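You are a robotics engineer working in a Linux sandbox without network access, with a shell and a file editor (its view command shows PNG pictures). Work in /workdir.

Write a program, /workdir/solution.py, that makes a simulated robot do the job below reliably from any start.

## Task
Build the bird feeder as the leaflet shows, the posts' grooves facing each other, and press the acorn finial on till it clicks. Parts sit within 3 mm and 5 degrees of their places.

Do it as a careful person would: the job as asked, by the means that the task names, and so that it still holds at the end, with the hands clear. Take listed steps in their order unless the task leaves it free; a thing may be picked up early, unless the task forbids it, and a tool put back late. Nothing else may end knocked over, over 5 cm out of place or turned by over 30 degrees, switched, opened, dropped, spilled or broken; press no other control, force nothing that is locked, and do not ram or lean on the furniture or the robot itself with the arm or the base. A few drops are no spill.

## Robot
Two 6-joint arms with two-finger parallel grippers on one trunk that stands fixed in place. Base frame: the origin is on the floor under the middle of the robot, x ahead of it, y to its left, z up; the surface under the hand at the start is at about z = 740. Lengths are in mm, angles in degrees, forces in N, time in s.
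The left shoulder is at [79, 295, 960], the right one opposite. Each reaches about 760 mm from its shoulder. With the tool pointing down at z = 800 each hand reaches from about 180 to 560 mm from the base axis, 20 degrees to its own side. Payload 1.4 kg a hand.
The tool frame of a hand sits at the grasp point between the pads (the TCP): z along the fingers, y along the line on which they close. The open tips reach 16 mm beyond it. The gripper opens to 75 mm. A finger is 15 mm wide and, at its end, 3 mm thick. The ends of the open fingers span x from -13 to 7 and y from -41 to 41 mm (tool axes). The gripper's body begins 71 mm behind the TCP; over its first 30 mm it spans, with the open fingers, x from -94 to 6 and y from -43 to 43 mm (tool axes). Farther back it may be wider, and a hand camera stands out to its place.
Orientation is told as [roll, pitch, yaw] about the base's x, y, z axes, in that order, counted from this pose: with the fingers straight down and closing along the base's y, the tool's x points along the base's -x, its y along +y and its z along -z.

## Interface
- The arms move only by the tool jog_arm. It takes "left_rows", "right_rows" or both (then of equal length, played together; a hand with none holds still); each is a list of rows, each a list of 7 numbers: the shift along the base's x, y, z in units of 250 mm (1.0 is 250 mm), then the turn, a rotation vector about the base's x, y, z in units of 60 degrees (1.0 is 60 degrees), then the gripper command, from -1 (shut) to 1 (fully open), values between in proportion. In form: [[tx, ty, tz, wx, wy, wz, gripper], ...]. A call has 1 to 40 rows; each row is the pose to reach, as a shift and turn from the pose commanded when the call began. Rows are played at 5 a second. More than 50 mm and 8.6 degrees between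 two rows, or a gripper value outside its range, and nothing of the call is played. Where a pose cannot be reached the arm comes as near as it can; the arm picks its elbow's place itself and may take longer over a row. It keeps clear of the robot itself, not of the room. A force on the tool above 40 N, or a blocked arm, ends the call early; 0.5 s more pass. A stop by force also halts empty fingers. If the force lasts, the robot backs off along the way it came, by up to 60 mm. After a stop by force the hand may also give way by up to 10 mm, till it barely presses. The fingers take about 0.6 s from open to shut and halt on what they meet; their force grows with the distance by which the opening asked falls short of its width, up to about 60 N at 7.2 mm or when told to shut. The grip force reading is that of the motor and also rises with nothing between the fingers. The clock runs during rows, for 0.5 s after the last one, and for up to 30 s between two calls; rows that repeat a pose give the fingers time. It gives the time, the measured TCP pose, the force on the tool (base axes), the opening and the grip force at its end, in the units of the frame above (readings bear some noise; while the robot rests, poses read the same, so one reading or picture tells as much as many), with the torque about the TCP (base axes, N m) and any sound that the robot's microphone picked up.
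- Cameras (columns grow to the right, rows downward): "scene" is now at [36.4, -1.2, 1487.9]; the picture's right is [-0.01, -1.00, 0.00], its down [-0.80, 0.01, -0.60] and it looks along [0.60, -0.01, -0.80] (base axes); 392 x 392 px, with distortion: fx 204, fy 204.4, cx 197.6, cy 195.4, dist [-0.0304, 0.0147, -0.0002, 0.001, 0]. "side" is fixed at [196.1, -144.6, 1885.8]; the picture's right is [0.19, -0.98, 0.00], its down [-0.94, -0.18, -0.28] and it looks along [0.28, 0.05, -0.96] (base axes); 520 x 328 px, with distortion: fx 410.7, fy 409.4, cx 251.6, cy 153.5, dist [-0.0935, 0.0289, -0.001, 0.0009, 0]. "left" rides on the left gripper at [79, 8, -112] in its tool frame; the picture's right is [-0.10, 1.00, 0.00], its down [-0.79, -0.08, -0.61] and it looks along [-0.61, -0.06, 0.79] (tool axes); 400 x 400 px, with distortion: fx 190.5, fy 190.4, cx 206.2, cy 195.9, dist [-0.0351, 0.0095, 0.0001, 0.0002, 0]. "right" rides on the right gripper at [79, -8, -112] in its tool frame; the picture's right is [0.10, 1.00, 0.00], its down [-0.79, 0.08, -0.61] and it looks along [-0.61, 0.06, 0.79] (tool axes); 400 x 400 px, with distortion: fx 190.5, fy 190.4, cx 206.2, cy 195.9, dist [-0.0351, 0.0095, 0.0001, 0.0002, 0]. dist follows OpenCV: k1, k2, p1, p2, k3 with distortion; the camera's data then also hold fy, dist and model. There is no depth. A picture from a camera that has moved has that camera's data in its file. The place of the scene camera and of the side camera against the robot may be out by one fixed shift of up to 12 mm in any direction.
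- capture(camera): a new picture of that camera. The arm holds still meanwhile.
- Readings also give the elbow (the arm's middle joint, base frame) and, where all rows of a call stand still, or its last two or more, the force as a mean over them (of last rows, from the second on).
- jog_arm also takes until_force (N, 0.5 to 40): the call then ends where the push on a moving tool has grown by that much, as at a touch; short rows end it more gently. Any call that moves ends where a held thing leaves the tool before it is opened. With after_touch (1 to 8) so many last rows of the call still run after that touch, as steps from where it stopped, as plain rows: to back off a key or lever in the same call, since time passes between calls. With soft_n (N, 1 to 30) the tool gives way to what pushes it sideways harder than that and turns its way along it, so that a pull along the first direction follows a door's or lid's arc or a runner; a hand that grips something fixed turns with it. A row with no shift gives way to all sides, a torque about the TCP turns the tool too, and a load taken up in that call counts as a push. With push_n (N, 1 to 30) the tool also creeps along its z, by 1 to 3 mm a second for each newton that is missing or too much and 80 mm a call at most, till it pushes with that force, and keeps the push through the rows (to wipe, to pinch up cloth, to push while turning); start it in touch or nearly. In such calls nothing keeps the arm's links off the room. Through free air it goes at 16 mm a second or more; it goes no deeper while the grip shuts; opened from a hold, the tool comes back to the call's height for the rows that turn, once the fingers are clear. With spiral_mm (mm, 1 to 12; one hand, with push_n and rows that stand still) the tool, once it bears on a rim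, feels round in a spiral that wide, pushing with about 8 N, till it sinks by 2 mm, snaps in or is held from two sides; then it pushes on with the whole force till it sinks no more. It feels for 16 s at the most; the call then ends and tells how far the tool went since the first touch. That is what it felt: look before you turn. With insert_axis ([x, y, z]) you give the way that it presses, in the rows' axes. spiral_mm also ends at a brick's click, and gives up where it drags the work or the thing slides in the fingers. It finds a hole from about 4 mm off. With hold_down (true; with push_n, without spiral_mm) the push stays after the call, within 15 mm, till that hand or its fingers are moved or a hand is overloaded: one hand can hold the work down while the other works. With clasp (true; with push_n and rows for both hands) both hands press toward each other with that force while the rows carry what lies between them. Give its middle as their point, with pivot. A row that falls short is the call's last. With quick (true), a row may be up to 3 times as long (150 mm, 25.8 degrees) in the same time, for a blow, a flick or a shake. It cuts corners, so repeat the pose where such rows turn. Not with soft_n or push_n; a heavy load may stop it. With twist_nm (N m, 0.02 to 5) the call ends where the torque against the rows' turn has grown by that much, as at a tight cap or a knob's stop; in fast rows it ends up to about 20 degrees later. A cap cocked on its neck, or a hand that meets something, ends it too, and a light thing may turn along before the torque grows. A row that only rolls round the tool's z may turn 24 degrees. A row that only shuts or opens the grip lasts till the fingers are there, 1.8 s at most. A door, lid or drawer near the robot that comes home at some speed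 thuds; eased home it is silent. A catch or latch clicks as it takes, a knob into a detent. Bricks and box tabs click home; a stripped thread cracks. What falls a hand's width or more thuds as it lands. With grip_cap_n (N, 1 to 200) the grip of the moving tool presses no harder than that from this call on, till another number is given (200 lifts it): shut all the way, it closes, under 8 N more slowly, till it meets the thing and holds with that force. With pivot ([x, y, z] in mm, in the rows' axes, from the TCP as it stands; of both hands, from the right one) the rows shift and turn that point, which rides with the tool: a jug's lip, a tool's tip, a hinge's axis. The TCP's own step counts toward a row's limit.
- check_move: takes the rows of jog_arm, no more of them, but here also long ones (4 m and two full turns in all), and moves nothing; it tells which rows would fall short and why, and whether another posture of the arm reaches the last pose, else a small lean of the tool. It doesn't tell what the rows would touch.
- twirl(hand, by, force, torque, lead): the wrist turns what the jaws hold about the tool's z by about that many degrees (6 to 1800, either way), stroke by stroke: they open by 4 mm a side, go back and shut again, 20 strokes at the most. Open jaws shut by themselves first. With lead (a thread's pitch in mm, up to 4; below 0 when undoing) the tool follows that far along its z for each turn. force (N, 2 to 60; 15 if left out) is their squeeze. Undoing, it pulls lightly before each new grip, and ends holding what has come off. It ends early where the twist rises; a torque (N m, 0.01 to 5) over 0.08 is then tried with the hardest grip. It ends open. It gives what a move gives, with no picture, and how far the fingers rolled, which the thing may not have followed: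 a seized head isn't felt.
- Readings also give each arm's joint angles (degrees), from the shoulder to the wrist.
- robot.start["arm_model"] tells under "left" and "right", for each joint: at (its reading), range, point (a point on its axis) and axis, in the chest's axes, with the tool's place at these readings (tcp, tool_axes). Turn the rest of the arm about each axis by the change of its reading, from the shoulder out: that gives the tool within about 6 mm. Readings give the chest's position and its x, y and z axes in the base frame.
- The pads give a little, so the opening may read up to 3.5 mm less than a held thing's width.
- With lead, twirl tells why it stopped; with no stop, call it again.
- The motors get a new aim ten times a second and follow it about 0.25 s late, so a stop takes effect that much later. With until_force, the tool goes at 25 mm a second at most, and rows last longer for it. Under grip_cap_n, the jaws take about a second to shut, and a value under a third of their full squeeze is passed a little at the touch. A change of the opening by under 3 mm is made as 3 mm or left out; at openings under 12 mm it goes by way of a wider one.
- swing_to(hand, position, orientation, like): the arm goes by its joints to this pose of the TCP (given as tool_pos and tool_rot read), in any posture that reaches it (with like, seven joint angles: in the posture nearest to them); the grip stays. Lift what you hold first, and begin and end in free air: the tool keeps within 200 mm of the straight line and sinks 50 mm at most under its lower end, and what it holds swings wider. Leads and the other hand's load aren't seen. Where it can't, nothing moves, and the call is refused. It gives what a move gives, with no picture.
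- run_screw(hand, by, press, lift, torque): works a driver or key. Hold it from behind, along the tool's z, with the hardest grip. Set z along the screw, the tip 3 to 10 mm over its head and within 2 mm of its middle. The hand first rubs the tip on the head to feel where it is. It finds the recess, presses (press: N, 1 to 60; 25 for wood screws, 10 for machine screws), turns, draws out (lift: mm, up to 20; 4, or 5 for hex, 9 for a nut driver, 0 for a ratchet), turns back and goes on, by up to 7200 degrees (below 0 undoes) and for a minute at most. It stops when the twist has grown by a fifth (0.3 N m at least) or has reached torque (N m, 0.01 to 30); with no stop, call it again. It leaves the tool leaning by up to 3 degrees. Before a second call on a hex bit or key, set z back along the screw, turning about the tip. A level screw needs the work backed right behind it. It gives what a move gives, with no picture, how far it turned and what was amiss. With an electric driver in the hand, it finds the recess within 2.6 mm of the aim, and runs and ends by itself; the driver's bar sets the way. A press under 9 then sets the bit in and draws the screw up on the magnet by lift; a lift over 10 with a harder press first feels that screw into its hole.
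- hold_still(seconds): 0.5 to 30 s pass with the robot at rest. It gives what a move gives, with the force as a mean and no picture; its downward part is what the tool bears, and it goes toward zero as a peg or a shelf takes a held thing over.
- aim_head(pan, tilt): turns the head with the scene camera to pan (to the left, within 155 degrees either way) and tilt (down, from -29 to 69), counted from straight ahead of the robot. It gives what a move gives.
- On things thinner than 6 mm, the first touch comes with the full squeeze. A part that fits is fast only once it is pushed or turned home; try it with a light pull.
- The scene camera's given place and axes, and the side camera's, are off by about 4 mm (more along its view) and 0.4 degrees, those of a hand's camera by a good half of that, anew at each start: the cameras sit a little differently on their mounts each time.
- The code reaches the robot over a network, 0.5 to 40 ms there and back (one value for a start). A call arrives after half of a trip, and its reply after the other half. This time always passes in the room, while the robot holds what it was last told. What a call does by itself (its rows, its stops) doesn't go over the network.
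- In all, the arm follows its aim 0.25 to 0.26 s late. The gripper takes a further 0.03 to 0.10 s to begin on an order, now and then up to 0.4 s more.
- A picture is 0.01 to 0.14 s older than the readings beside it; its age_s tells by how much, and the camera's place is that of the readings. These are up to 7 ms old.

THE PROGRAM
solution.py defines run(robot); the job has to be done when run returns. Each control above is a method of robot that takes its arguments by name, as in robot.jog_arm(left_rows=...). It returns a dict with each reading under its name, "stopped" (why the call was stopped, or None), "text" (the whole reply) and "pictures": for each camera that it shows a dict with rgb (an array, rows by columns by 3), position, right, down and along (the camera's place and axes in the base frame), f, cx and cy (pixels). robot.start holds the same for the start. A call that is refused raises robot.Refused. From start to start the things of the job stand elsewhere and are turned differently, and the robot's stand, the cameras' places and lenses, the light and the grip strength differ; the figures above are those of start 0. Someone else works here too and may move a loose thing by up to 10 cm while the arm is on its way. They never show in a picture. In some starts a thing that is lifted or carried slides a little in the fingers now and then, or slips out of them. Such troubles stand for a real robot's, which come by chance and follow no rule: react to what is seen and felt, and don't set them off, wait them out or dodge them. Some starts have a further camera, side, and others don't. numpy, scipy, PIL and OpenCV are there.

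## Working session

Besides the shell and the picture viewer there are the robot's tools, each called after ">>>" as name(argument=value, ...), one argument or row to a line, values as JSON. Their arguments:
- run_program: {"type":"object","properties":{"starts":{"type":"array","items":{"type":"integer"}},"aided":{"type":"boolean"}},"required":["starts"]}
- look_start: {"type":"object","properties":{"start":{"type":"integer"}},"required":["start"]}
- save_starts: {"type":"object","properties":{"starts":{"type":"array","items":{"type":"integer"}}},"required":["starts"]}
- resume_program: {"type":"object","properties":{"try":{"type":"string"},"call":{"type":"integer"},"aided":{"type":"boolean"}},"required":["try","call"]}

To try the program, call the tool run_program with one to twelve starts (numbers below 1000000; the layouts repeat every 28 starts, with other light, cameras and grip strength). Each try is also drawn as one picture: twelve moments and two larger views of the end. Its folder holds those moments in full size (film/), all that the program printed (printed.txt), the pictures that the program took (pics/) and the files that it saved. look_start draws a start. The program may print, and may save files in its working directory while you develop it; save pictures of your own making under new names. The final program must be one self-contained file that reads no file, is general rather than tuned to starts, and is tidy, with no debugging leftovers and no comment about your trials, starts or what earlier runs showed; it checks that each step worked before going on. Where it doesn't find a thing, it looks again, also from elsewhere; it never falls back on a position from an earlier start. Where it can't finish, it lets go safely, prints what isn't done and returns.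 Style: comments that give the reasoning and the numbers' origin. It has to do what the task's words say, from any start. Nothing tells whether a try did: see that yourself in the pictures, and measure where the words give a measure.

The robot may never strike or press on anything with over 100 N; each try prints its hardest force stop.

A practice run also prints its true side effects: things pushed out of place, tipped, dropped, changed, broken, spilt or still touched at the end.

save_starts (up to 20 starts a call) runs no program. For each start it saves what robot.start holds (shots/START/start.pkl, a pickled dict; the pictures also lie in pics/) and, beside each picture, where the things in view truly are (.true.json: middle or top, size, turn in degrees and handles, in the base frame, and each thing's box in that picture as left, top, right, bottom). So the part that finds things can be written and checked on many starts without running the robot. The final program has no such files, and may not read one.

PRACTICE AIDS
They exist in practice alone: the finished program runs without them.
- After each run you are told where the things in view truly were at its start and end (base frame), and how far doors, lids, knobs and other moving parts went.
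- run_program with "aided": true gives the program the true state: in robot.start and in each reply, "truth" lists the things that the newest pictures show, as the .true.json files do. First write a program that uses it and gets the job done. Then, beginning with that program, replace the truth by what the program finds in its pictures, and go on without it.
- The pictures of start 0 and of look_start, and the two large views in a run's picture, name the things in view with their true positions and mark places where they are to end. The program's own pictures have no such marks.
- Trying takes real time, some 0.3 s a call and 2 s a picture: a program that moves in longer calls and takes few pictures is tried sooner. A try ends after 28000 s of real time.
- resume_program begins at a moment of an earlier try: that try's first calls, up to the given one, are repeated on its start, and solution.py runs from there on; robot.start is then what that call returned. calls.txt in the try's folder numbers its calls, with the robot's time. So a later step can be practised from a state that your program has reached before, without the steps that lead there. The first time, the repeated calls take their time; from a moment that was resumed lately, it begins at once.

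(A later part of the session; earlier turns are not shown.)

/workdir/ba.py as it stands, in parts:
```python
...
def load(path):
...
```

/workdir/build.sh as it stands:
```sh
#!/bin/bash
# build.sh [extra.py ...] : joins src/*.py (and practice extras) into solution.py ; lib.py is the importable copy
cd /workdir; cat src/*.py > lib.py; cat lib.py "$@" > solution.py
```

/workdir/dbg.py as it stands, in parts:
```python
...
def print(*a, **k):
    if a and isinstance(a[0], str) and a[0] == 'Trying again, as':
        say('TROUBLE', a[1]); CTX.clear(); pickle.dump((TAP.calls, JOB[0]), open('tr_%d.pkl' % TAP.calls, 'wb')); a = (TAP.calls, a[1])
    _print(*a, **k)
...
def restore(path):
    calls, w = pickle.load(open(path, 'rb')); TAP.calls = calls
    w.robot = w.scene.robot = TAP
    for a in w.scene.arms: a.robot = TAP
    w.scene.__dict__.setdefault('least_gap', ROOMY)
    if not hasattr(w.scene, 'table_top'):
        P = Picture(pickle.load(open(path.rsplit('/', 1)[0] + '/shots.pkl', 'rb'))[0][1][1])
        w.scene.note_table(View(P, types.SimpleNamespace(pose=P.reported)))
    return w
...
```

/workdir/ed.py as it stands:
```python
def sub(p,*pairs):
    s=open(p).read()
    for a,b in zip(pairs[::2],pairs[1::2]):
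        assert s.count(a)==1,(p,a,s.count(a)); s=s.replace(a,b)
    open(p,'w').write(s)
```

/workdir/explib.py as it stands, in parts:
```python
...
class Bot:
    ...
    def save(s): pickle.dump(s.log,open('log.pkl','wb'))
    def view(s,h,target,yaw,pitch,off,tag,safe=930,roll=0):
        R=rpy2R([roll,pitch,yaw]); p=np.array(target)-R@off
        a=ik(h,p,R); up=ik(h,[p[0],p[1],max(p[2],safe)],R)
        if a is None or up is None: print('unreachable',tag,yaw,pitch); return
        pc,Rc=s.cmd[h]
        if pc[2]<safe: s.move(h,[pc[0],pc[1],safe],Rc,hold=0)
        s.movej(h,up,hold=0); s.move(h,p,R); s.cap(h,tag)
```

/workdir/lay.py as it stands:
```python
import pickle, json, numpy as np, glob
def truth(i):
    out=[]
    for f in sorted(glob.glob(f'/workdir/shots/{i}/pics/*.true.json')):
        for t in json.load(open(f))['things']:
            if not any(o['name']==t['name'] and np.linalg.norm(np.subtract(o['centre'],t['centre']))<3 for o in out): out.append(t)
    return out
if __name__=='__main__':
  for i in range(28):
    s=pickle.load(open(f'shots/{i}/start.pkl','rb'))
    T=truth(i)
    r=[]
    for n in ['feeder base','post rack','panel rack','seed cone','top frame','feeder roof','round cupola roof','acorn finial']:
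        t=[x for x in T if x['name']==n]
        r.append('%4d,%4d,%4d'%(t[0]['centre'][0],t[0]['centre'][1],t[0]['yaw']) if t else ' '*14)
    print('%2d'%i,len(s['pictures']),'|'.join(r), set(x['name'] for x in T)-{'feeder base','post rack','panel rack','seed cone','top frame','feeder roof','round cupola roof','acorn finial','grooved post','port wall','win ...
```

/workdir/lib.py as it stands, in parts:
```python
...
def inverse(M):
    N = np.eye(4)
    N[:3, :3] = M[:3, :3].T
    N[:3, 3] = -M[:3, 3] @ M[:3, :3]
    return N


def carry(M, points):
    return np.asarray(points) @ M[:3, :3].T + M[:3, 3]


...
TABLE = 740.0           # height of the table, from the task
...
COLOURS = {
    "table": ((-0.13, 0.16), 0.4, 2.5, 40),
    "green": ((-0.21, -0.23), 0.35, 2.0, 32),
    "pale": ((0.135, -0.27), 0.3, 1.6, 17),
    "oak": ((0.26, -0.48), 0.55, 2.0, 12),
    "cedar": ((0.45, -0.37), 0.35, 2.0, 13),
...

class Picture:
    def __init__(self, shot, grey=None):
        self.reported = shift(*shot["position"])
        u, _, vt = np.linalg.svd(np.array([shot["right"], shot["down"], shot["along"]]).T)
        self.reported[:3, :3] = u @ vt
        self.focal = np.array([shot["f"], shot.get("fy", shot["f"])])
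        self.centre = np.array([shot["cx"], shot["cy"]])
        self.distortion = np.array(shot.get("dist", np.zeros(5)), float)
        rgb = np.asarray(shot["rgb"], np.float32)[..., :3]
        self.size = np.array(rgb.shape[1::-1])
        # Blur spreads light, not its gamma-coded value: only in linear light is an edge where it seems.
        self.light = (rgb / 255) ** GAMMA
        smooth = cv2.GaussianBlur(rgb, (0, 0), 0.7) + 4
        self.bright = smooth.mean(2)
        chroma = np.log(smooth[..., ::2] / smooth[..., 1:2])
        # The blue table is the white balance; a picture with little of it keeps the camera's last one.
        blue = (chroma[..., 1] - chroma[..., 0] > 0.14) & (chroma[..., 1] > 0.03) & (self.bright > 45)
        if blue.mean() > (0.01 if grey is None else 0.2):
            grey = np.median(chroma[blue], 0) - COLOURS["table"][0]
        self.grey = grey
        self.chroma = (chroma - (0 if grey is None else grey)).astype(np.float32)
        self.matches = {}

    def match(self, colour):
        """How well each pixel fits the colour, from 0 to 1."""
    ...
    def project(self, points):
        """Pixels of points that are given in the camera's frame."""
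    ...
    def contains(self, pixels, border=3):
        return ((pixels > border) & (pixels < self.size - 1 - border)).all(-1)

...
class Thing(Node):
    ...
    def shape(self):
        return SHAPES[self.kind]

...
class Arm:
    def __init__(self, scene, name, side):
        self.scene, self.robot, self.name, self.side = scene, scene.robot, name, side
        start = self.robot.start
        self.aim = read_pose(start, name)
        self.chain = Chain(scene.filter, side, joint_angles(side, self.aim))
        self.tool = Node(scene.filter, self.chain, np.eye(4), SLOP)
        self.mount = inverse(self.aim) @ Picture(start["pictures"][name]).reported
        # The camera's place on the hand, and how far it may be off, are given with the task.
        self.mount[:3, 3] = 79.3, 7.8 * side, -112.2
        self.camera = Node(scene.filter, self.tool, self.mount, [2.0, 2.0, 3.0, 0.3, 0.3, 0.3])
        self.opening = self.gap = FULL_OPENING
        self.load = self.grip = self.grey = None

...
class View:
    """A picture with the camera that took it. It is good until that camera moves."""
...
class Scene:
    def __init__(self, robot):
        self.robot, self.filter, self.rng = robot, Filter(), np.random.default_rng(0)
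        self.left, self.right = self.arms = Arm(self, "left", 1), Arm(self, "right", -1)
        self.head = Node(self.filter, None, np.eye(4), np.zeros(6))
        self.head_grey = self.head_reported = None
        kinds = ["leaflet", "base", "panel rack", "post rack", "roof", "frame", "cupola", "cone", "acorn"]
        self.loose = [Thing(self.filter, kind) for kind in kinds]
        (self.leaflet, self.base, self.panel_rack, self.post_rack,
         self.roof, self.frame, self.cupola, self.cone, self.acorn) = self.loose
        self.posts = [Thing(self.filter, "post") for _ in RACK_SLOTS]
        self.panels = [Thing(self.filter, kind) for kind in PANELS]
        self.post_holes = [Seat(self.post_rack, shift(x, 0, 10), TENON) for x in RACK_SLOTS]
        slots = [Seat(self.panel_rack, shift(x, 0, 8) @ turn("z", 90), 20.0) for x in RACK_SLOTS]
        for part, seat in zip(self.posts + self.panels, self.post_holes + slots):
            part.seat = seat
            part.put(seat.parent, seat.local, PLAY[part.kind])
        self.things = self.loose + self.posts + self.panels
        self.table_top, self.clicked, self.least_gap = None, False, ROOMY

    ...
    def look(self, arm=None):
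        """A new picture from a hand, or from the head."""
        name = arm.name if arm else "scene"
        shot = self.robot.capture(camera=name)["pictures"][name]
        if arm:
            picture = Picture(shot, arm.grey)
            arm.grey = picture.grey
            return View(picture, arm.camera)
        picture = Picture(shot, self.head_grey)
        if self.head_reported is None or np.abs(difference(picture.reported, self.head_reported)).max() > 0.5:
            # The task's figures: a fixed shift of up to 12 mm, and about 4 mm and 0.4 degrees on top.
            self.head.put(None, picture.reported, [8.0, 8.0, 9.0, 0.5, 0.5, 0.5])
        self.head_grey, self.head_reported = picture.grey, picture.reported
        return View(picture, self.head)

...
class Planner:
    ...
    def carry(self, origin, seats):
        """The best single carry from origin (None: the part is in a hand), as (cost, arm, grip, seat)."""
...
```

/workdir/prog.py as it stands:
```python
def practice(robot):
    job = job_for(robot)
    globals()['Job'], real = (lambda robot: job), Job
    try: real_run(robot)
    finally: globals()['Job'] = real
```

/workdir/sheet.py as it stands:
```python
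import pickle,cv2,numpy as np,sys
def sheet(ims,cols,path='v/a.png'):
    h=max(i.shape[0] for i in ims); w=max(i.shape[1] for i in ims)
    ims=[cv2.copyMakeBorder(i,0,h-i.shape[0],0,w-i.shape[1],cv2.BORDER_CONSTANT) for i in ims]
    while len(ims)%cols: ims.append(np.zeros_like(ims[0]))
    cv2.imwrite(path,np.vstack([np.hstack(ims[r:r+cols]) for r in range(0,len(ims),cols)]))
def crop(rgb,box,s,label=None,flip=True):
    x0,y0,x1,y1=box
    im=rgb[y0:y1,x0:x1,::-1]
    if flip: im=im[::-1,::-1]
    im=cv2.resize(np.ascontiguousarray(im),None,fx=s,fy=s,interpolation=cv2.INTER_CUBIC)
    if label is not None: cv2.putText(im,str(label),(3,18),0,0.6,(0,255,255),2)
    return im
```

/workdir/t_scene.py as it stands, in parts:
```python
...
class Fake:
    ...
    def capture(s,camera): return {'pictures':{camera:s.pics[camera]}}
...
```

>>> save_starts(
  starts=[1020,1021,1022,1023,1024,1025,1026,1027,1028,1029,1030,1031,1032,1033,1034,1035,1036,1037,1038,1039],
)

```text
shots/1020: start.pkl, pics/000_scene.true.json, pics/000_right.true.json, pics/000_left.true.json, pics/000_side.true.json
shots/1021: start.pkl, pics/000_scene.true.json, pics/000_right.true.json, pics/000_left.true.json, pics/000_side.true.json
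shots/1022: start.pkl, pics/000_scene.true.json, pics/000_right.true.json, pics/000_left.true.json, pics/000_side.true.json
shots/1023: start.pkl, pics/000_scene.true.json, pics/000_right.true.json, pics/000_left.true.json, pics/000_side.true.json
shots/1024: start.pkl, pics/000_scene.true.json, pics/000_right.true.json, pics/000_left.true.json, pics/000_side.true.json
shots/1025: start.pkl, pics/000_scene.true.json, pics/000_right.true.json, pics/000_left.true.json, pics/000_side.true.json
shots/1026: start.pkl, pics/000_scene.true.json, pics/000_right.true.json, pics/000_left.true.json, pics/000_side.true.json
shots/1027: start.pkl, pics/000_scene.true.json, pics/000_right.true.json, pics/000_left.true.json, pics/000_side.true.json
shots/1028: start.pkl, pics/000_scene.true.json, pics/000_right.true.json, pics/000_left.true.json, pics/000_side.true.json
shots/1029: start.pkl, pics/000_scene.true.json, pics/000_right.true.json, pics/000_left.true.json, pics/000_side.true.json
shots/1030: start.pkl, pics/000_scene.true.json, pics/000_right.true.json, pics/000_left.true.json, pics/000_side.true.json
shots/1031: start.pkl, pics/000_scene.true.json, pics/000_right.true.json, pics/000_left.true.json, pics/000_side.true.json
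shots/1032: start.pkl, pics/000_scene.true.json, pics/000_right.true.json, pics/000_left.true.json, pics/000_side.true.json
shots/1033: start.pkl, pics/000_scene.true.json, pics/000_right.true.json, pics/000_left.true.json, pics/000_side.true.json
shots/1034: start.pkl, pics/000_scene.true.json, pics/000_right.true.json, pics/000_left.true.json, pics/000_side.true.json
shots/1035: start.pkl, pics/000_scene.true.json, pics/000_right.true.json, pics/000_left.true.json, pics/000_side.true.json
shots/1036: start.pkl, pics/000_scene.true.json, pics/000_right.true.json, pics/000_left.true.json, pics/000_side.true.json
shots/1037: start.pkl, pics/000_scene.true.json, pics/000_right.true.json, pics/000_left.true.json, pics/000_side.true.json
shots/1038: start.pkl, pics/000_scene.true.json, pics/000_right.true.json, pics/000_left.true.json, pics/000_side.true.json
shots/1039: start.pkl, pics/000_scene.true.json, pics/000_right.true.json, pics/000_left.true.json, pics/000_side.true.json
```

>>> save_starts(
  starts=[1040,1041,1042,1043,1044,1045,1046,1047,1048,1049,1050,1051,1052,1053,1054,1055,1056,1057,1058,1059],
)

```text
shots/1040: start.pkl, pics/000_scene.true.json, pics/000_right.true.json, pics/000_left.true.json, pics/000_side.true.json
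shots/1041: start.pkl, pics/000_scene.true.json, pics/000_right.true.json, pics/000_left.true.json, pics/000_side.true.json
shots/1042: start.pkl, pics/000_scene.true.json, pics/000_right.true.json, pics/000_left.true.json, pics/000_side.true.json
shots/1043: start.pkl, pics/000_scene.true.json, pics/000_right.true.json, pics/000_left.true.json, pics/000_side.true.json
shots/1044: start.pkl, pics/000_scene.true.json, pics/000_right.true.json, pics/000_left.true.json, pics/000_side.true.json
shots/1045: start.pkl, pics/000_scene.true.json, pics/000_right.true.json, pics/000_left.true.json, pics/000_side.true.json
shots/1046: start.pkl, pics/000_scene.true.json, pics/000_right.true.json, pics/000_left.true.json, pics/000_side.true.json
shots/1047: start.pkl, pics/000_scene.true.json, pics/000_right.true.json, pics/000_left.true.json, pics/000_side.true.json
shots/1048: start.pkl, pics/000_scene.true.json, pics/000_right.true.json, pics/000_left.true.json, pics/000_side.true.json
shots/1049: start.pkl, pics/000_scene.true.json, pics/000_right.true.json, pics/000_left.true.json, pics/000_side.true.json
shots/1050: start.pkl, pics/000_scene.true.json, pics/000_right.true.json, pics/000_left.true.json, pics/000_side.true.json
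shots/1051: start.pkl, pics/000_scene.true.json, pics/000_right.true.json, pics/000_left.true.json, pics/000_side.true.json
shots/1052: start.pkl, pics/000_scene.true.json, pics/000_right.true.json, pics/000_left.true.json, pics/000_side.true.json
shots/1053: start.pkl, pics/000_scene.true.json, pics/000_right.true.json, pics/000_left.true.json, pics/000_side.true.json
shots/1054: start.pkl, pics/000_scene.true.json, pics/000_right.true.json, pics/000_left.true.json, pics/000_side.true.json
shots/1055: start.pkl, pics/000_scene.true.json, pics/000_right.true.json, pics/000_left.true.json, pics/000_side.true.json
shots/1056: start.pkl, pics/000_scene.true.json, pics/000_right.true.json, pics/000_left.true.json, pics/000_side.true.json
shots/1057: start.pkl, pics/000_scene.true.json, pics/000_right.true.json, pics/000_left.true.json, pics/000_side.true.json
shots/1058: start.pkl, pics/000_scene.true.json, pics/000_right.true.json, pics/000_left.true.json, pics/000_side.true.json
shots/1059: start.pkl, pics/000_scene.true.json, pics/000_right.true.json, pics/000_left.true.json, pics/000_side.true.json
```

>>> save_starts(
  starts=[1060,1061,1062,1063,1064,1065,1066,1067,1068,1069,1070,1071,1072,1073,1074,1075,1076,1077,1078,1079],
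)

```text
shots/1060: start.pkl, pics/000_scene.true.json, pics/000_right.true.json, pics/000_left.true.json, pics/000_side.true.json
shots/1061: start.pkl, pics/000_scene.true.json, pics/000_right.true.json, pics/000_left.true.json, pics/000_side.true.json
shots/1062: start.pkl, pics/000_scene.true.json, pics/000_right.true.json, pics/000_left.true.json, pics/000_side.true.json
shots/1063: start.pkl, pics/000_scene.true.json, pics/000_right.true.json, pics/000_left.true.json, pics/000_side.true.json
shots/1064: start.pkl, pics/000_scene.true.json, pics/000_right.true.json, pics/000_left.true.json, pics/000_side.true.json
shots/1065: start.pkl, pics/000_scene.true.json, pics/000_right.true.json, pics/000_left.true.json, pics/000_side.true.json
shots/1066: start.pkl, pics/000_scene.true.json, pics/000_right.true.json, pics/000_left.true.json, pics/000_side.true.json
shots/1067: start.pkl, pics/000_scene.true.json, pics/000_right.true.json, pics/000_left.true.json, pics/000_side.true.json
shots/1068: start.pkl, pics/000_scene.true.json, pics/000_right.true.json, pics/000_left.true.json, pics/000_side.true.json
shots/1069: start.pkl, pics/000_scene.true.json, pics/000_right.true.json, pics/000_left.true.json, pics/000_side.true.json
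shots/1070: start.pkl, pics/000_scene.true.json, pics/000_right.true.json, pics/000_left.true.json, pics/000_side.true.json
shots/1071: start.pkl, pics/000_scene.true.json, pics/000_right.true.json, pics/000_left.true.json, pics/000_side.true.json
shots/1072: start.pkl, pics/000_scene.true.json, pics/000_right.true.json, pics/000_left.true.json, pics/000_side.true.json
shots/1073: start.pkl, pics/000_scene.true.json, pics/000_right.true.json, pics/000_left.true.json, pics/000_side.true.json
shots/1074: start.pkl, pics/000_scene.true.json, pics/000_right.true.json, pics/000_left.true.json, pics/000_side.true.json
shots/1075: start.pkl, pics/000_scene.true.json, pics/000_right.true.json, pics/000_left.true.json, pics/000_side.true.json
shots/1076: start.pkl, pics/000_scene.true.json, pics/000_right.true.json, pics/000_left.true.json, pics/000_side.true.json
shots/1077: start.pkl, pics/000_scene.true.json, pics/000_right.true.json, pics/000_left.true.json, pics/000_side.true.json
shots/1078: start.pkl, pics/000_scene.true.json, pics/000_right.true.json, pics/000_left.true.json, pics/000_side.true.json
shots/1079: start.pkl, pics/000_scene.true.json, pics/000_right.true.json, pics/000_left.true.json, pics/000_side.true.json
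```

>>> save_starts(
  starts=[1080,1081,1082,1083,1084,1085,1086,1087,1088,1089,1090,1091,1092,1093,1094,1095,1096,1097,1098,1099],
)

```text
shots/1080: start.pkl, pics/000_scene.true.json, pics/000_right.true.json, pics/000_left.true.json, pics/000_side.true.json
shots/1081: start.pkl, pics/000_scene.true.json, pics/000_right.true.json, pics/000_left.true.json, pics/000_side.true.json
shots/1082: start.pkl, pics/000_scene.true.json, pics/000_right.true.json, pics/000_left.true.json, pics/000_side.true.json
shots/1083: start.pkl, pics/000_scene.true.json, pics/000_right.true.json, pics/000_left.true.json, pics/000_side.true.json
shots/1084: start.pkl, pics/000_scene.true.json, pics/000_right.true.json, pics/000_left.true.json, pics/000_side.true.json
shots/1085: start.pkl, pics/000_scene.true.json, pics/000_right.true.json, pics/000_left.true.json, pics/000_side.true.json
shots/1086: start.pkl, pics/000_scene.true.json, pics/000_right.true.json, pics/000_left.true.json, pics/000_side.true.json
shots/1087: start.pkl, pics/000_scene.true.json, pics/000_right.true.json, pics/000_left.true.json, pics/000_side.true.json
shots/1088: start.pkl, pics/000_scene.true.json, pics/000_right.true.json, pics/000_left.true.json, pics/000_side.true.json
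shots/1089: start.pkl, pics/000_scene.true.json, pics/000_right.true.json, pics/000_left.true.json, pics/000_side.true.json
shots/1090: start.pkl, pics/000_scene.true.json, pics/000_right.true.json, pics/000_left.true.json, pics/000_side.true.json
shots/1091: start.pkl, pics/000_scene.true.json, pics/000_right.true.json, pics/000_left.true.json, pics/000_side.true.json
shots/1092: start.pkl, pics/000_scene.true.json, pics/000_right.true.json, pics/000_left.true.json, pics/000_side.true.json
shots/1093: start.pkl, pics/000_scene.true.json, pics/000_right.true.json, pics/000_left.true.json, pics/000_side.true.json
shots/1094: start.pkl, pics/000_scene.true.json, pics/000_right.true.json, pics/000_left.true.json, pics/000_side.true.json
shots/1095: start.pkl, pics/000_scene.true.json, pics/000_right.true.json, pics/000_left.true.json, pics/000_side.true.json
shots/1096: start.pkl, pics/000_scene.true.json, pics/000_right.true.json, pics/000_left.true.json, pics/000_side.true.json
shots/1097: start.pkl, pics/000_scene.true.json, pics/000_right.true.json, pics/000_left.true.json, pics/000_side.true.json
shots/1098: start.pkl, pics/000_scene.true.json, pics/000_right.true.json, pics/000_left.true.json, pics/000_side.true.json
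shots/1099: start.pkl, pics/000_scene.true.json, pics/000_right.true.json, pics/000_left.true.json, pics/000_side.true.json
```

```bash
cd /workdir && cat t_scene.py; cat > /tmp/wb.py <<'EOF'
import sys; sys.path.insert(0, '/workdir')
import pickle, glob, numpy as np, cv2, itertools
from lib import *
np.set_printoptions(precision=2, suppress=True, linewidth=200)
rows = []
for d in sorted(glob.glob('/workdir/shots/*'), key=lambda s: int(s.split('/')[-1])):
    st = pickle.load(open(d + '/start.pkl', 'rb')); row = [int(d.split('/')[-1])]
    for cam in ('scene', 'left', 'right'):
        P = Picture(st['pictures'][cam]); raw = P.chroma + (0 if P.grey is None else P.grey)
        pts = np.array(list(itertools.product(range(260, 701, 10), range(-450, 451, 10), [TABLE])))
        loc = carry(inverse(P.reported), pts); px = P.project(loc); ok = P.contains(px) & (loc[:, 2] > 20)
        c = raw[px[ok, 1].astype(int), px[ok, 0].astype(int)]; br = P.bright[px[ok, 1].astype(int), px[ok, 0].astype(int)]
        b = c[:, 1] - c[:, 0]; sel = b > np.percentile(b, 60)
        g = np.median(c[sel], 0) - COLOURS['table'][0]
        row += [*g, np.median(br[sel]), ok.sum(), *((P.grey - g) if P.grey is not None else (9, 9))]
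    rows.append(row)
R = np.array(rows); np.save('/tmp/wb.npy', R)
for k, cam in enumerate(('scene', 'left', 'right')):
    A = R[:, 1 + 6 * k:7 + 6 * k]
    print(cam, 'min', A.min(0), 'max', A.max(0), 'sd', A[:, :3].std(0))
    warm = A[:, 0] - A[:, 1]
    for i in np.argsort(-warm)[:5]: print('   warm', int(R[i, 0]), A[i])
    for i in np.argsort(warm)[:2]: print('   cold', int(R[i, 0]), A[i])
EOF
python3 /tmp/wb.py
```

```text
import pickle,time,sys
from lib import *
from lay import truth
from sheet import *
np.set_printoptions(precision=2,suppress=True,linewidth=170)
NAMES={'feeder base':'base','post rack':'post rack','panel rack':'panel rack','seed cone':'cone','top frame':'frame','feeder roof':'roof','round cupola roof':'cupola','acorn finial':'acorn','grooved post':'post','port wall':'wall','window pane':'pane'}
class Fake:
    def __init__(s,start): s.start=start; s.pics=start['pictures']
    def capture(s,camera): return {'pictures':{camera:s.pics[camera]}}
def draw(sc,view,rgb,scale=2,box=None,things=None):
    im=cv2.resize(np.ascontiguousarray(rgb[...,::-1]),None,fx=scale,fy=scale,interpolation=cv2.INTER_CUBIC)
    for t in things or sc.things:
        if not t.found: continue
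        o=Outline(view.picture,view.camera.pose,[(t.shape,t.pose)],*sc.blockers(view.camera,[t]),spacing=2)
        if o.length:
            for p in o.pixels: cv2.circle(im,tuple(((p+.5)*scale-.5).round().astype(int)),0,(0,255,255) if t in view.seen else (255,0,255),-1)
    if box: im=im[box[1]*scale:box[3]*scale,box[0]*scale:box[2]*scale]
    return im
if __name__=='__main__':
  ims=[]
  for i in map(int,sys.argv[1:]):
    st=pickle.load(open(f'shots/{i}/start.pkl','rb')); sc=Scene(Fake(st)); v=sc.look(); t0=time.time(); out=[]
    T=truth(i)
    for th in sc.loose:
        ok=sc.find(v,th); tr=[t for t in T if NAMES[t['name']]==th.kind]
        if not ok: out.append(th.kind+' --'); continue
        e=np.linalg.norm(th.middle[:2]-tr[0]['centre'][:2]) if tr else -1
        sym=SYMMETRY.get(th.kind) or 360
        ey=(heading(th.pose)-tr[0]['yaw']+sym/2)%sym-sym/2 if tr and SYMMETRY.get(th.kind) else 0
        out.append('%s %.2f %d/%d'%(th.kind,0,e,ey))
    print(i,'%.1fs'%(time.time()-t0),' | '.join(out))
    ims.append(draw(sc,v,st['pictures']['scene']['rgb'],2,(70,80,350,290)))
  sheet(ims,3)
scene min [  -0.15   -0.1    71.13 4095.     -0.02   -0.02] max [   0.13    0.05  137.46 4095.      9.      9.  ] sd [0.03 0.03 9.9 ]
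   warm 178 [   0.13   -0.09  100.52 4095.      9.      9.  ]
   warm 1036 [   0.1    -0.1    97.71 4095.      9.      9.  ]
   warm 27 [   0.06   -0.08  117.52 4095.     -0.01    0.  ]
   warm 22 [   0.07   -0.05   99.42 4095.     -0.02    0.01]
   warm 1077 [   0.05   -0.06   90.71 4095.     -0.      0.01]
   cold 1054 [  -0.15    0.04   71.13 4095.      0.01   -0.02]
   cold 1001 [  -0.07    0.04  112.86 4095.      0.01   -0.01]
left min [  -0.17   -0.18   49.1  2341.     -0.03   -0.02] max [   0.15    0.09  142.17 3860.      9.      9.  ] sd [ 0.04  0.03 12.08]
   warm 1089 [   0.15   -0.18  107.   2361.      9.      9.  ]
   warm 1042 [   0.06   -0.06  106.74 3826.     -0.     -0.  ]
   warm 7 [   0.05   -0.06  110.82 3322.      0.     -0.  ]
   warm 1047 [   0.03   -0.06   49.1  3259.      0.     -0.01]
   warm 1020 [   0.02   -0.07  130.91 3305.      0.     -0.01]
   cold 1010 [  -0.17    0.09  112.01 3176.      0.01   -0.02]
   cold 1067 [  -0.14    0.05  118.2  3372.      0.02   -0.02]
right min [  -0.13   -0.1    85.71 2248.     -0.04   -0.01] max [   0.13    0.05  160.76 3964.      0.02    0.05] sd [ 0.03  0.02 14.01]
   warm 1025 [   0.13   -0.1   128.21 2382.     -0.04    0.05]
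   warm 6 [   0.05   -0.08  139.13 3954.     -0.01    0.01]
   warm 18 [   0.05   -0.06  130.61 3964.     -0.      0.  ]
   warm 1036 [   0.04   -0.06  128.97 3646.      0.     -0.  ]
   warm 17 [   0.02   -0.07  120.89 3832.     -0.      0.  ]
   cold 1051 [  -0.13    0.05  136.25 2344.      0.02   -0.01]
   cold 1032 [  -0.09    0.03  142.43 3550.      0.01   -0.  ]
```

```bash
cd /workdir && cat > /tmp/wb2.py <<'EOF'
import sys; sys.path.insert(0, '/workdir')
import pickle, glob, numpy as np, cv2
np.set_printoptions(precision=2, suppress=True, linewidth=200)
R = np.load('/tmp/wb.npy'); out = []
for i, row in enumerate(R):
    st = pickle.load(open('/workdir/shots/%d/start.pkl' % row[0], 'rb'))
    for k, cam in enumerate(('scene', 'left', 'right')):
        g = np.asarray(st['pictures'][cam]['rgb'], np.float32).mean(2)
        hp = g - cv2.GaussianBlur(g, (0, 0), 1.0)
        noise = np.median(np.abs(hp)) * 1.48
        def grad(s): 
            b = cv2.GaussianBlur(g, (0, 0), s); return np.hypot(cv2.Sobel(b, -1, 1, 0), cv2.Sobel(b, -1, 0, 1))
        sharp = np.percentile(grad(0.4), 99) / np.percentile(grad(2.0), 99)
        out.append((row[0], k, row[3 + 6 * k], noise, sharp, (np.asarray(st['pictures'][cam]['rgb']).max(2) > 250).mean()))
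O = np.array(out)
for k, cam in enumerate(('scene', 'left', 'right')):
    A = O[O[:, 1] == k]
    for name, c, sg in (('dark', 2, 1), ('bright', 2, -1), ('noisy', 3, -1), ('soft', 4, 1), ('clip', 5, -1)):
        print(cam, name, 'median %.2f' % np.median(A[:, c]), [(int(a[0]), round(float(a[c]), 2)) for a in A[np.argsort(sg * A[:, c])[:4]]])
ims = []
for n, cam in ((1047, 'left'), (1089, 'left'), (1010, 'left'), (1025, 'right'), (1054, 'scene'), (1036, 'scene')):
    im = np.asarray(pickle.load(open('/workdir/shots/%d/start.pkl' % n, 'rb'))['pictures'][cam]['rgb'])[..., ::-1]
    im = cv2.resize(np.ascontiguousarray(im), (400, 400)); cv2.putText(im, '%d %s' % (n, cam), (3, 14), 0, .5, (0, 255, 0)); ims.append(im)
cv2.imwrite('/workdir/v/a.png', np.vstack([np.hstack(ims[:3]), np.hstack(ims[3:])]))
EOF
python3 /tmp/wb2.py
```

```text
scene dark median 105.09 [(1054, 71.13), (1006, 77.22), (1015, 83.58), (18, 86.26)]
scene bright median 105.09 [(1022, 137.46), (14, 128.73), (1023, 126.03), (1012, 123.32)]
scene noisy median 1.89 [(17, 2.91), (1024, 2.81), (0, 2.7), (1070, 2.67)]
scene soft median 2.17 [(1067, 1.82), (6, 1.84), (1052, 1.88), (18, 1.88)]
scene clip median 0.01 [(14, 0.04), (1022, 0.03), (1044, 0.03), (2, 0.03)]
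left dark median 114.75 [(1047, 49.1), (1015, 84.72), (1071, 92.88), (1049, 93.99)]
left bright median 114.75 [(17, 142.17), (1097, 136.66), (3, 134.04), (1035, 133.05)]
left noisy median 1.41 [(1086, 2.58), (1076, 2.49), (1020, 2.44), (6, 2.43)]
left soft median 2.29 [(1022, 1.77), (1044, 1.84), (1014, 1.91), (26, 1.92)]
left clip median 0.00 [(1097, 0.03), (3, 0.02), (1043, 0.02), (1079, 0.01)]
right dark median 120.80 [(1077, 85.71), (13, 94.94), (1091, 96.91), (1078, 98.41)]
right bright median 120.80 [(1083, 160.76), (1024, 158.54), (1023, 155.09), (1038, 154.02)]
right noisy median 1.44 [(1030, 2.5), (6, 2.4), (1087, 2.32), (1050, 2.29)]
right soft median 2.23 [(1032, 1.75), (1075, 1.76), (22, 1.76), (1039, 1.76)]
right clip median 0.00 [(1024, 0.06), (1038, 0.05), (1, 0.05), (1083, 0.05)]
```

View /workdir/v/a.png

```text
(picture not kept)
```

```bash
cd /workdir && grep -n "balance" src/*.py | head -3; cp lib.py /tmp/lib_old.py; cat > /tmp/e3.py <<'EOF'
import sys; sys.path.insert(0, '/workdir')
from ed import sub
sub('src/30_picture.py',
'''class Picture:
    def __init__(self, shot, grey=None):
''',
'''def first_balance(rgb):
    """A camera's gain and its grey, from an open view. The table is its bluest part, and fills over a tenth of it."""
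    smooth = cv2.GaussianBlur(rgb, (0, 0), 3.0) + 4
    blueness = smooth[..., 2] / smooth[..., 1]
    table = np.median(smooth[blueness >= np.percentile(blueness, 92)], 0)
    # The limits on brightness below suit a table at 110 of 255, or brighter.
    return max(1.0, 110 / float(table.mean())), np.log(table[::2] / table[1]) - COLOURS["table"][0]


class Picture:
    def __init__(self, shot, balance=None):
''',
'''        self.size = np.array(rgb.shape[1::-1])
''',
'''        self.size = np.array(rgb.shape[1::-1])
        gain, grey = balance or first_balance(rgb)
        rgb = gain * rgb
''',
'''        blue = (chroma[..., 1] - chroma[..., 0] > 0.14) & (chroma[..., 1] > 0.03) & (self.bright > 45)
        if blue.mean() > (0.01 if grey is None else 0.2):
            grey = np.median(chroma[blue], 0) - COLOURS["table"][0]
        self.grey = grey
        self.chroma = (chroma - (0 if grey is None else grey)).astype(np.float32)
''',
'''        red, blue = np.moveaxis(chroma - grey, 2, 0)
        table = (blue - red > 0.14) & (blue > 0.03) & (self.bright > 45)
        if table.mean() > (0.2 if balance else 0.01):
            grey = np.median(chroma[table], 0) - COLOURS["table"][0]
        self.balance, self.chroma = (gain, grey), (chroma - grey).astype(np.float32)
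''')
sub('src/50_arm.py', 'self.load = self.grip = self.grey = None', 'self.load = self.grip = None')
sub('src/60_scene.py',
'        self.head_grey = self.head_reported = None\n', '        self.head_reported, self.balances = None, {}\n',
'''        shot = self.robot.capture(camera=name)["pictures"][name]
        if arm:
            picture = Picture(shot, arm.grey)
            arm.grey = picture.grey
            return View(picture, arm.camera)
        picture = Picture(shot, self.head_grey)
''',
'''        picture = Picture(self.robot.capture(camera=name)["pictures"][name], self.balances.get(name))
        self.balances[name] = picture.balance
        if arm:
            return View(picture, arm.camera)
''',
'        self.head_grey, self.head_reported = picture.grey, picture.reported\n', '        self.head_reported = picture.reported\n')
EOF
python3 /tmp/e3.py && ./build.sh && python3 /tmp/unused.py && cat > /tmp/wb3.py <<'EOF'
import sys; sys.path.insert(0, '/workdir'); sys.path.insert(0, '/tmp')
import pickle, glob, numpy as np
import lib, lib_old
np.set_printoptions(precision=3, suppress=True, linewidth=200)
R = np.load('/tmp/wb.npy'); D = []
for row in R:
    st = pickle.load(open('/workdir/shots/%d/start.pkl' % row[0], 'rb'))
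    for k, cam in enumerate(('scene', 'left', 'right')):
        P = lib.Picture(st['pictures'][cam]); seed = lib.first_balance(np.asarray(st['pictures'][cam]['rgb'], np.float32))
        D.append((row[0], k, *(P.balance[1] - row[1 + 6 * k:3 + 6 * k]), *(seed[1] - P.balance[1]), P.balance[0], (P.match('table') > .5).mean()))
D = np.array(D); print('mean', D[:, 2:].mean(0), 'sd', D[:, 2:].std(0), 'min', D[:, 2:].min(0))
for i in np.argsort(-np.abs(D[:, 2:4]).max(1))[:6]: print(D[i])
for f in sorted(glob.glob('/workdir/runs/039*/shots.pkl')):
    old, new, E = {}, {}, []
    for call, (cam, p), _ in pickle.load(open(f, 'rb')):
        A, B = lib_old.Picture(p, old.get(cam)), lib.Picture(p, new.get(cam)); old[cam], new[cam] = A.grey, B.balance
        if A.grey is not None: E.append(np.abs(A.grey - B.balance[1]).max())
    print(f[-18:-10], 'diff max %.3f mean %.4f' % (max(E or [9]), np.mean(E or [9])), {c: (round(b[0], 2), b[1].round(2).tolist()) for c, b in new.items()})
EOF
python3 /tmp/wb3.py
```

```text
src/30_picture.py:40:        # The blue table is the white balance; a picture with little of it keeps the camera's last one.
never read: ['run']
long lines []
mean [ 0.003 -0.004 -0.005  0.008  1.035  0.221] sd [0.005 0.007 0.015 0.016 0.086 0.11 ] min [-0.035 -0.015 -0.028 -0.056  1.     0.048]
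[1089.       1.      -0.033    0.074    0.004    0.004    1.       0.1  ]
[25.     1.    -0.035  0.067  0.004 -0.001  1.     0.103]
[ 6.     1.     0.013 -0.015 -0.027  0.04   1.     0.365]
[1080.       0.       0.008   -0.013    0.003    0.002    1.       0.116]
[1024.       0.       0.01    -0.013   -0.003    0.008    1.       0.16 ]
[ 0.     0.     0.008 -0.013 -0.004  0.009  1.006  0.146]
start168 diff max 0.003 mean 0.0005 {'scene': (1.0, [-0.03, -0.03]), 'right': (1.0, [0.03, -0.02]), 'left': (1.0, [-0.01, -0.02])}
start169 diff max 0.002 mean 0.0002 {'scene': (1.09, [0.06, -0.04]), 'right': (1.0, [-0.03, -0.03]), 'left': (1.0, [-0.02, 0.01])}
start170 diff max 0.002 mean 0.0004 {'scene': (1.17, [-0.01, -0.02]), 'right': (1.04, [-0.01, -0.01]), 'left': (1.0, [0.01, -0.03])}
start171 diff max 0.006 mean 0.0007 {'scene': (1.01, [-0.02, -0.02]), 'right': (1.09, [-0.0, -0.03]), 'left': (1.0, [0.0, -0.03])}
start172 diff max 0.001 mean 0.0006 {'scene': (1.0, [-0.01, 0.01]), 'right': (1.11, [-0.01, 0.0]), 'left': (1.0, [0.0, -0.04])}
start173 diff max 0.002 mean 0.0004 {'scene': (1.03, [-0.04, -0.02]), 'right': (1.0, [-0.03, -0.0]), 'left': (1.0, [0.01, -0.04])}
start174 diff max 0.015 mean 0.0004 {'scene': (1.0, [-0.04, -0.01]), 'right': (1.0, [-0.04, -0.02]), 'left': (1.0, [0.04, 0.01])}
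start175 diff max 0.011 mean 0.0004 {'scene': (1.0, [-0.03, -0.03]), 'right': (1.0, [-0.02, -0.0]), 'left': (1.0, [-0.06, 0.01])}
start176 diff max 0.001 mean 0.0001 {'scene': (1.0, [-0.01, -0.02]), 'right': (1.0, [0.01, 0.01]), 'left': (1.0, [-0.02, 0.0])}
start177 diff max 0.017 mean 0.0038 {'scene': (1.0, [-0.0, -0.04]), 'right': (1.0, [0.01, -0.05]), 'left': (1.0, [0.05, -0.07])}
start178 diff max 9.000 mean 9.0000 {'scene': (1.07, [0.13, -0.1])}
start179 diff max 0.001 mean 0.0003 {'scene': (1.04, [-0.04, 0.02]), 'right': (1.0, [0.01, -0.03]), 'left': (1.0, [0.01, -0.01])}
```

```bash
cd /workdir && sed -i 's/P = Picture(pickle/P = Picture(pickle/' dbg.py && ./build.sh dbg.py prog.py && cp -r src /tmp/src_040
```

```text
(no output)
```

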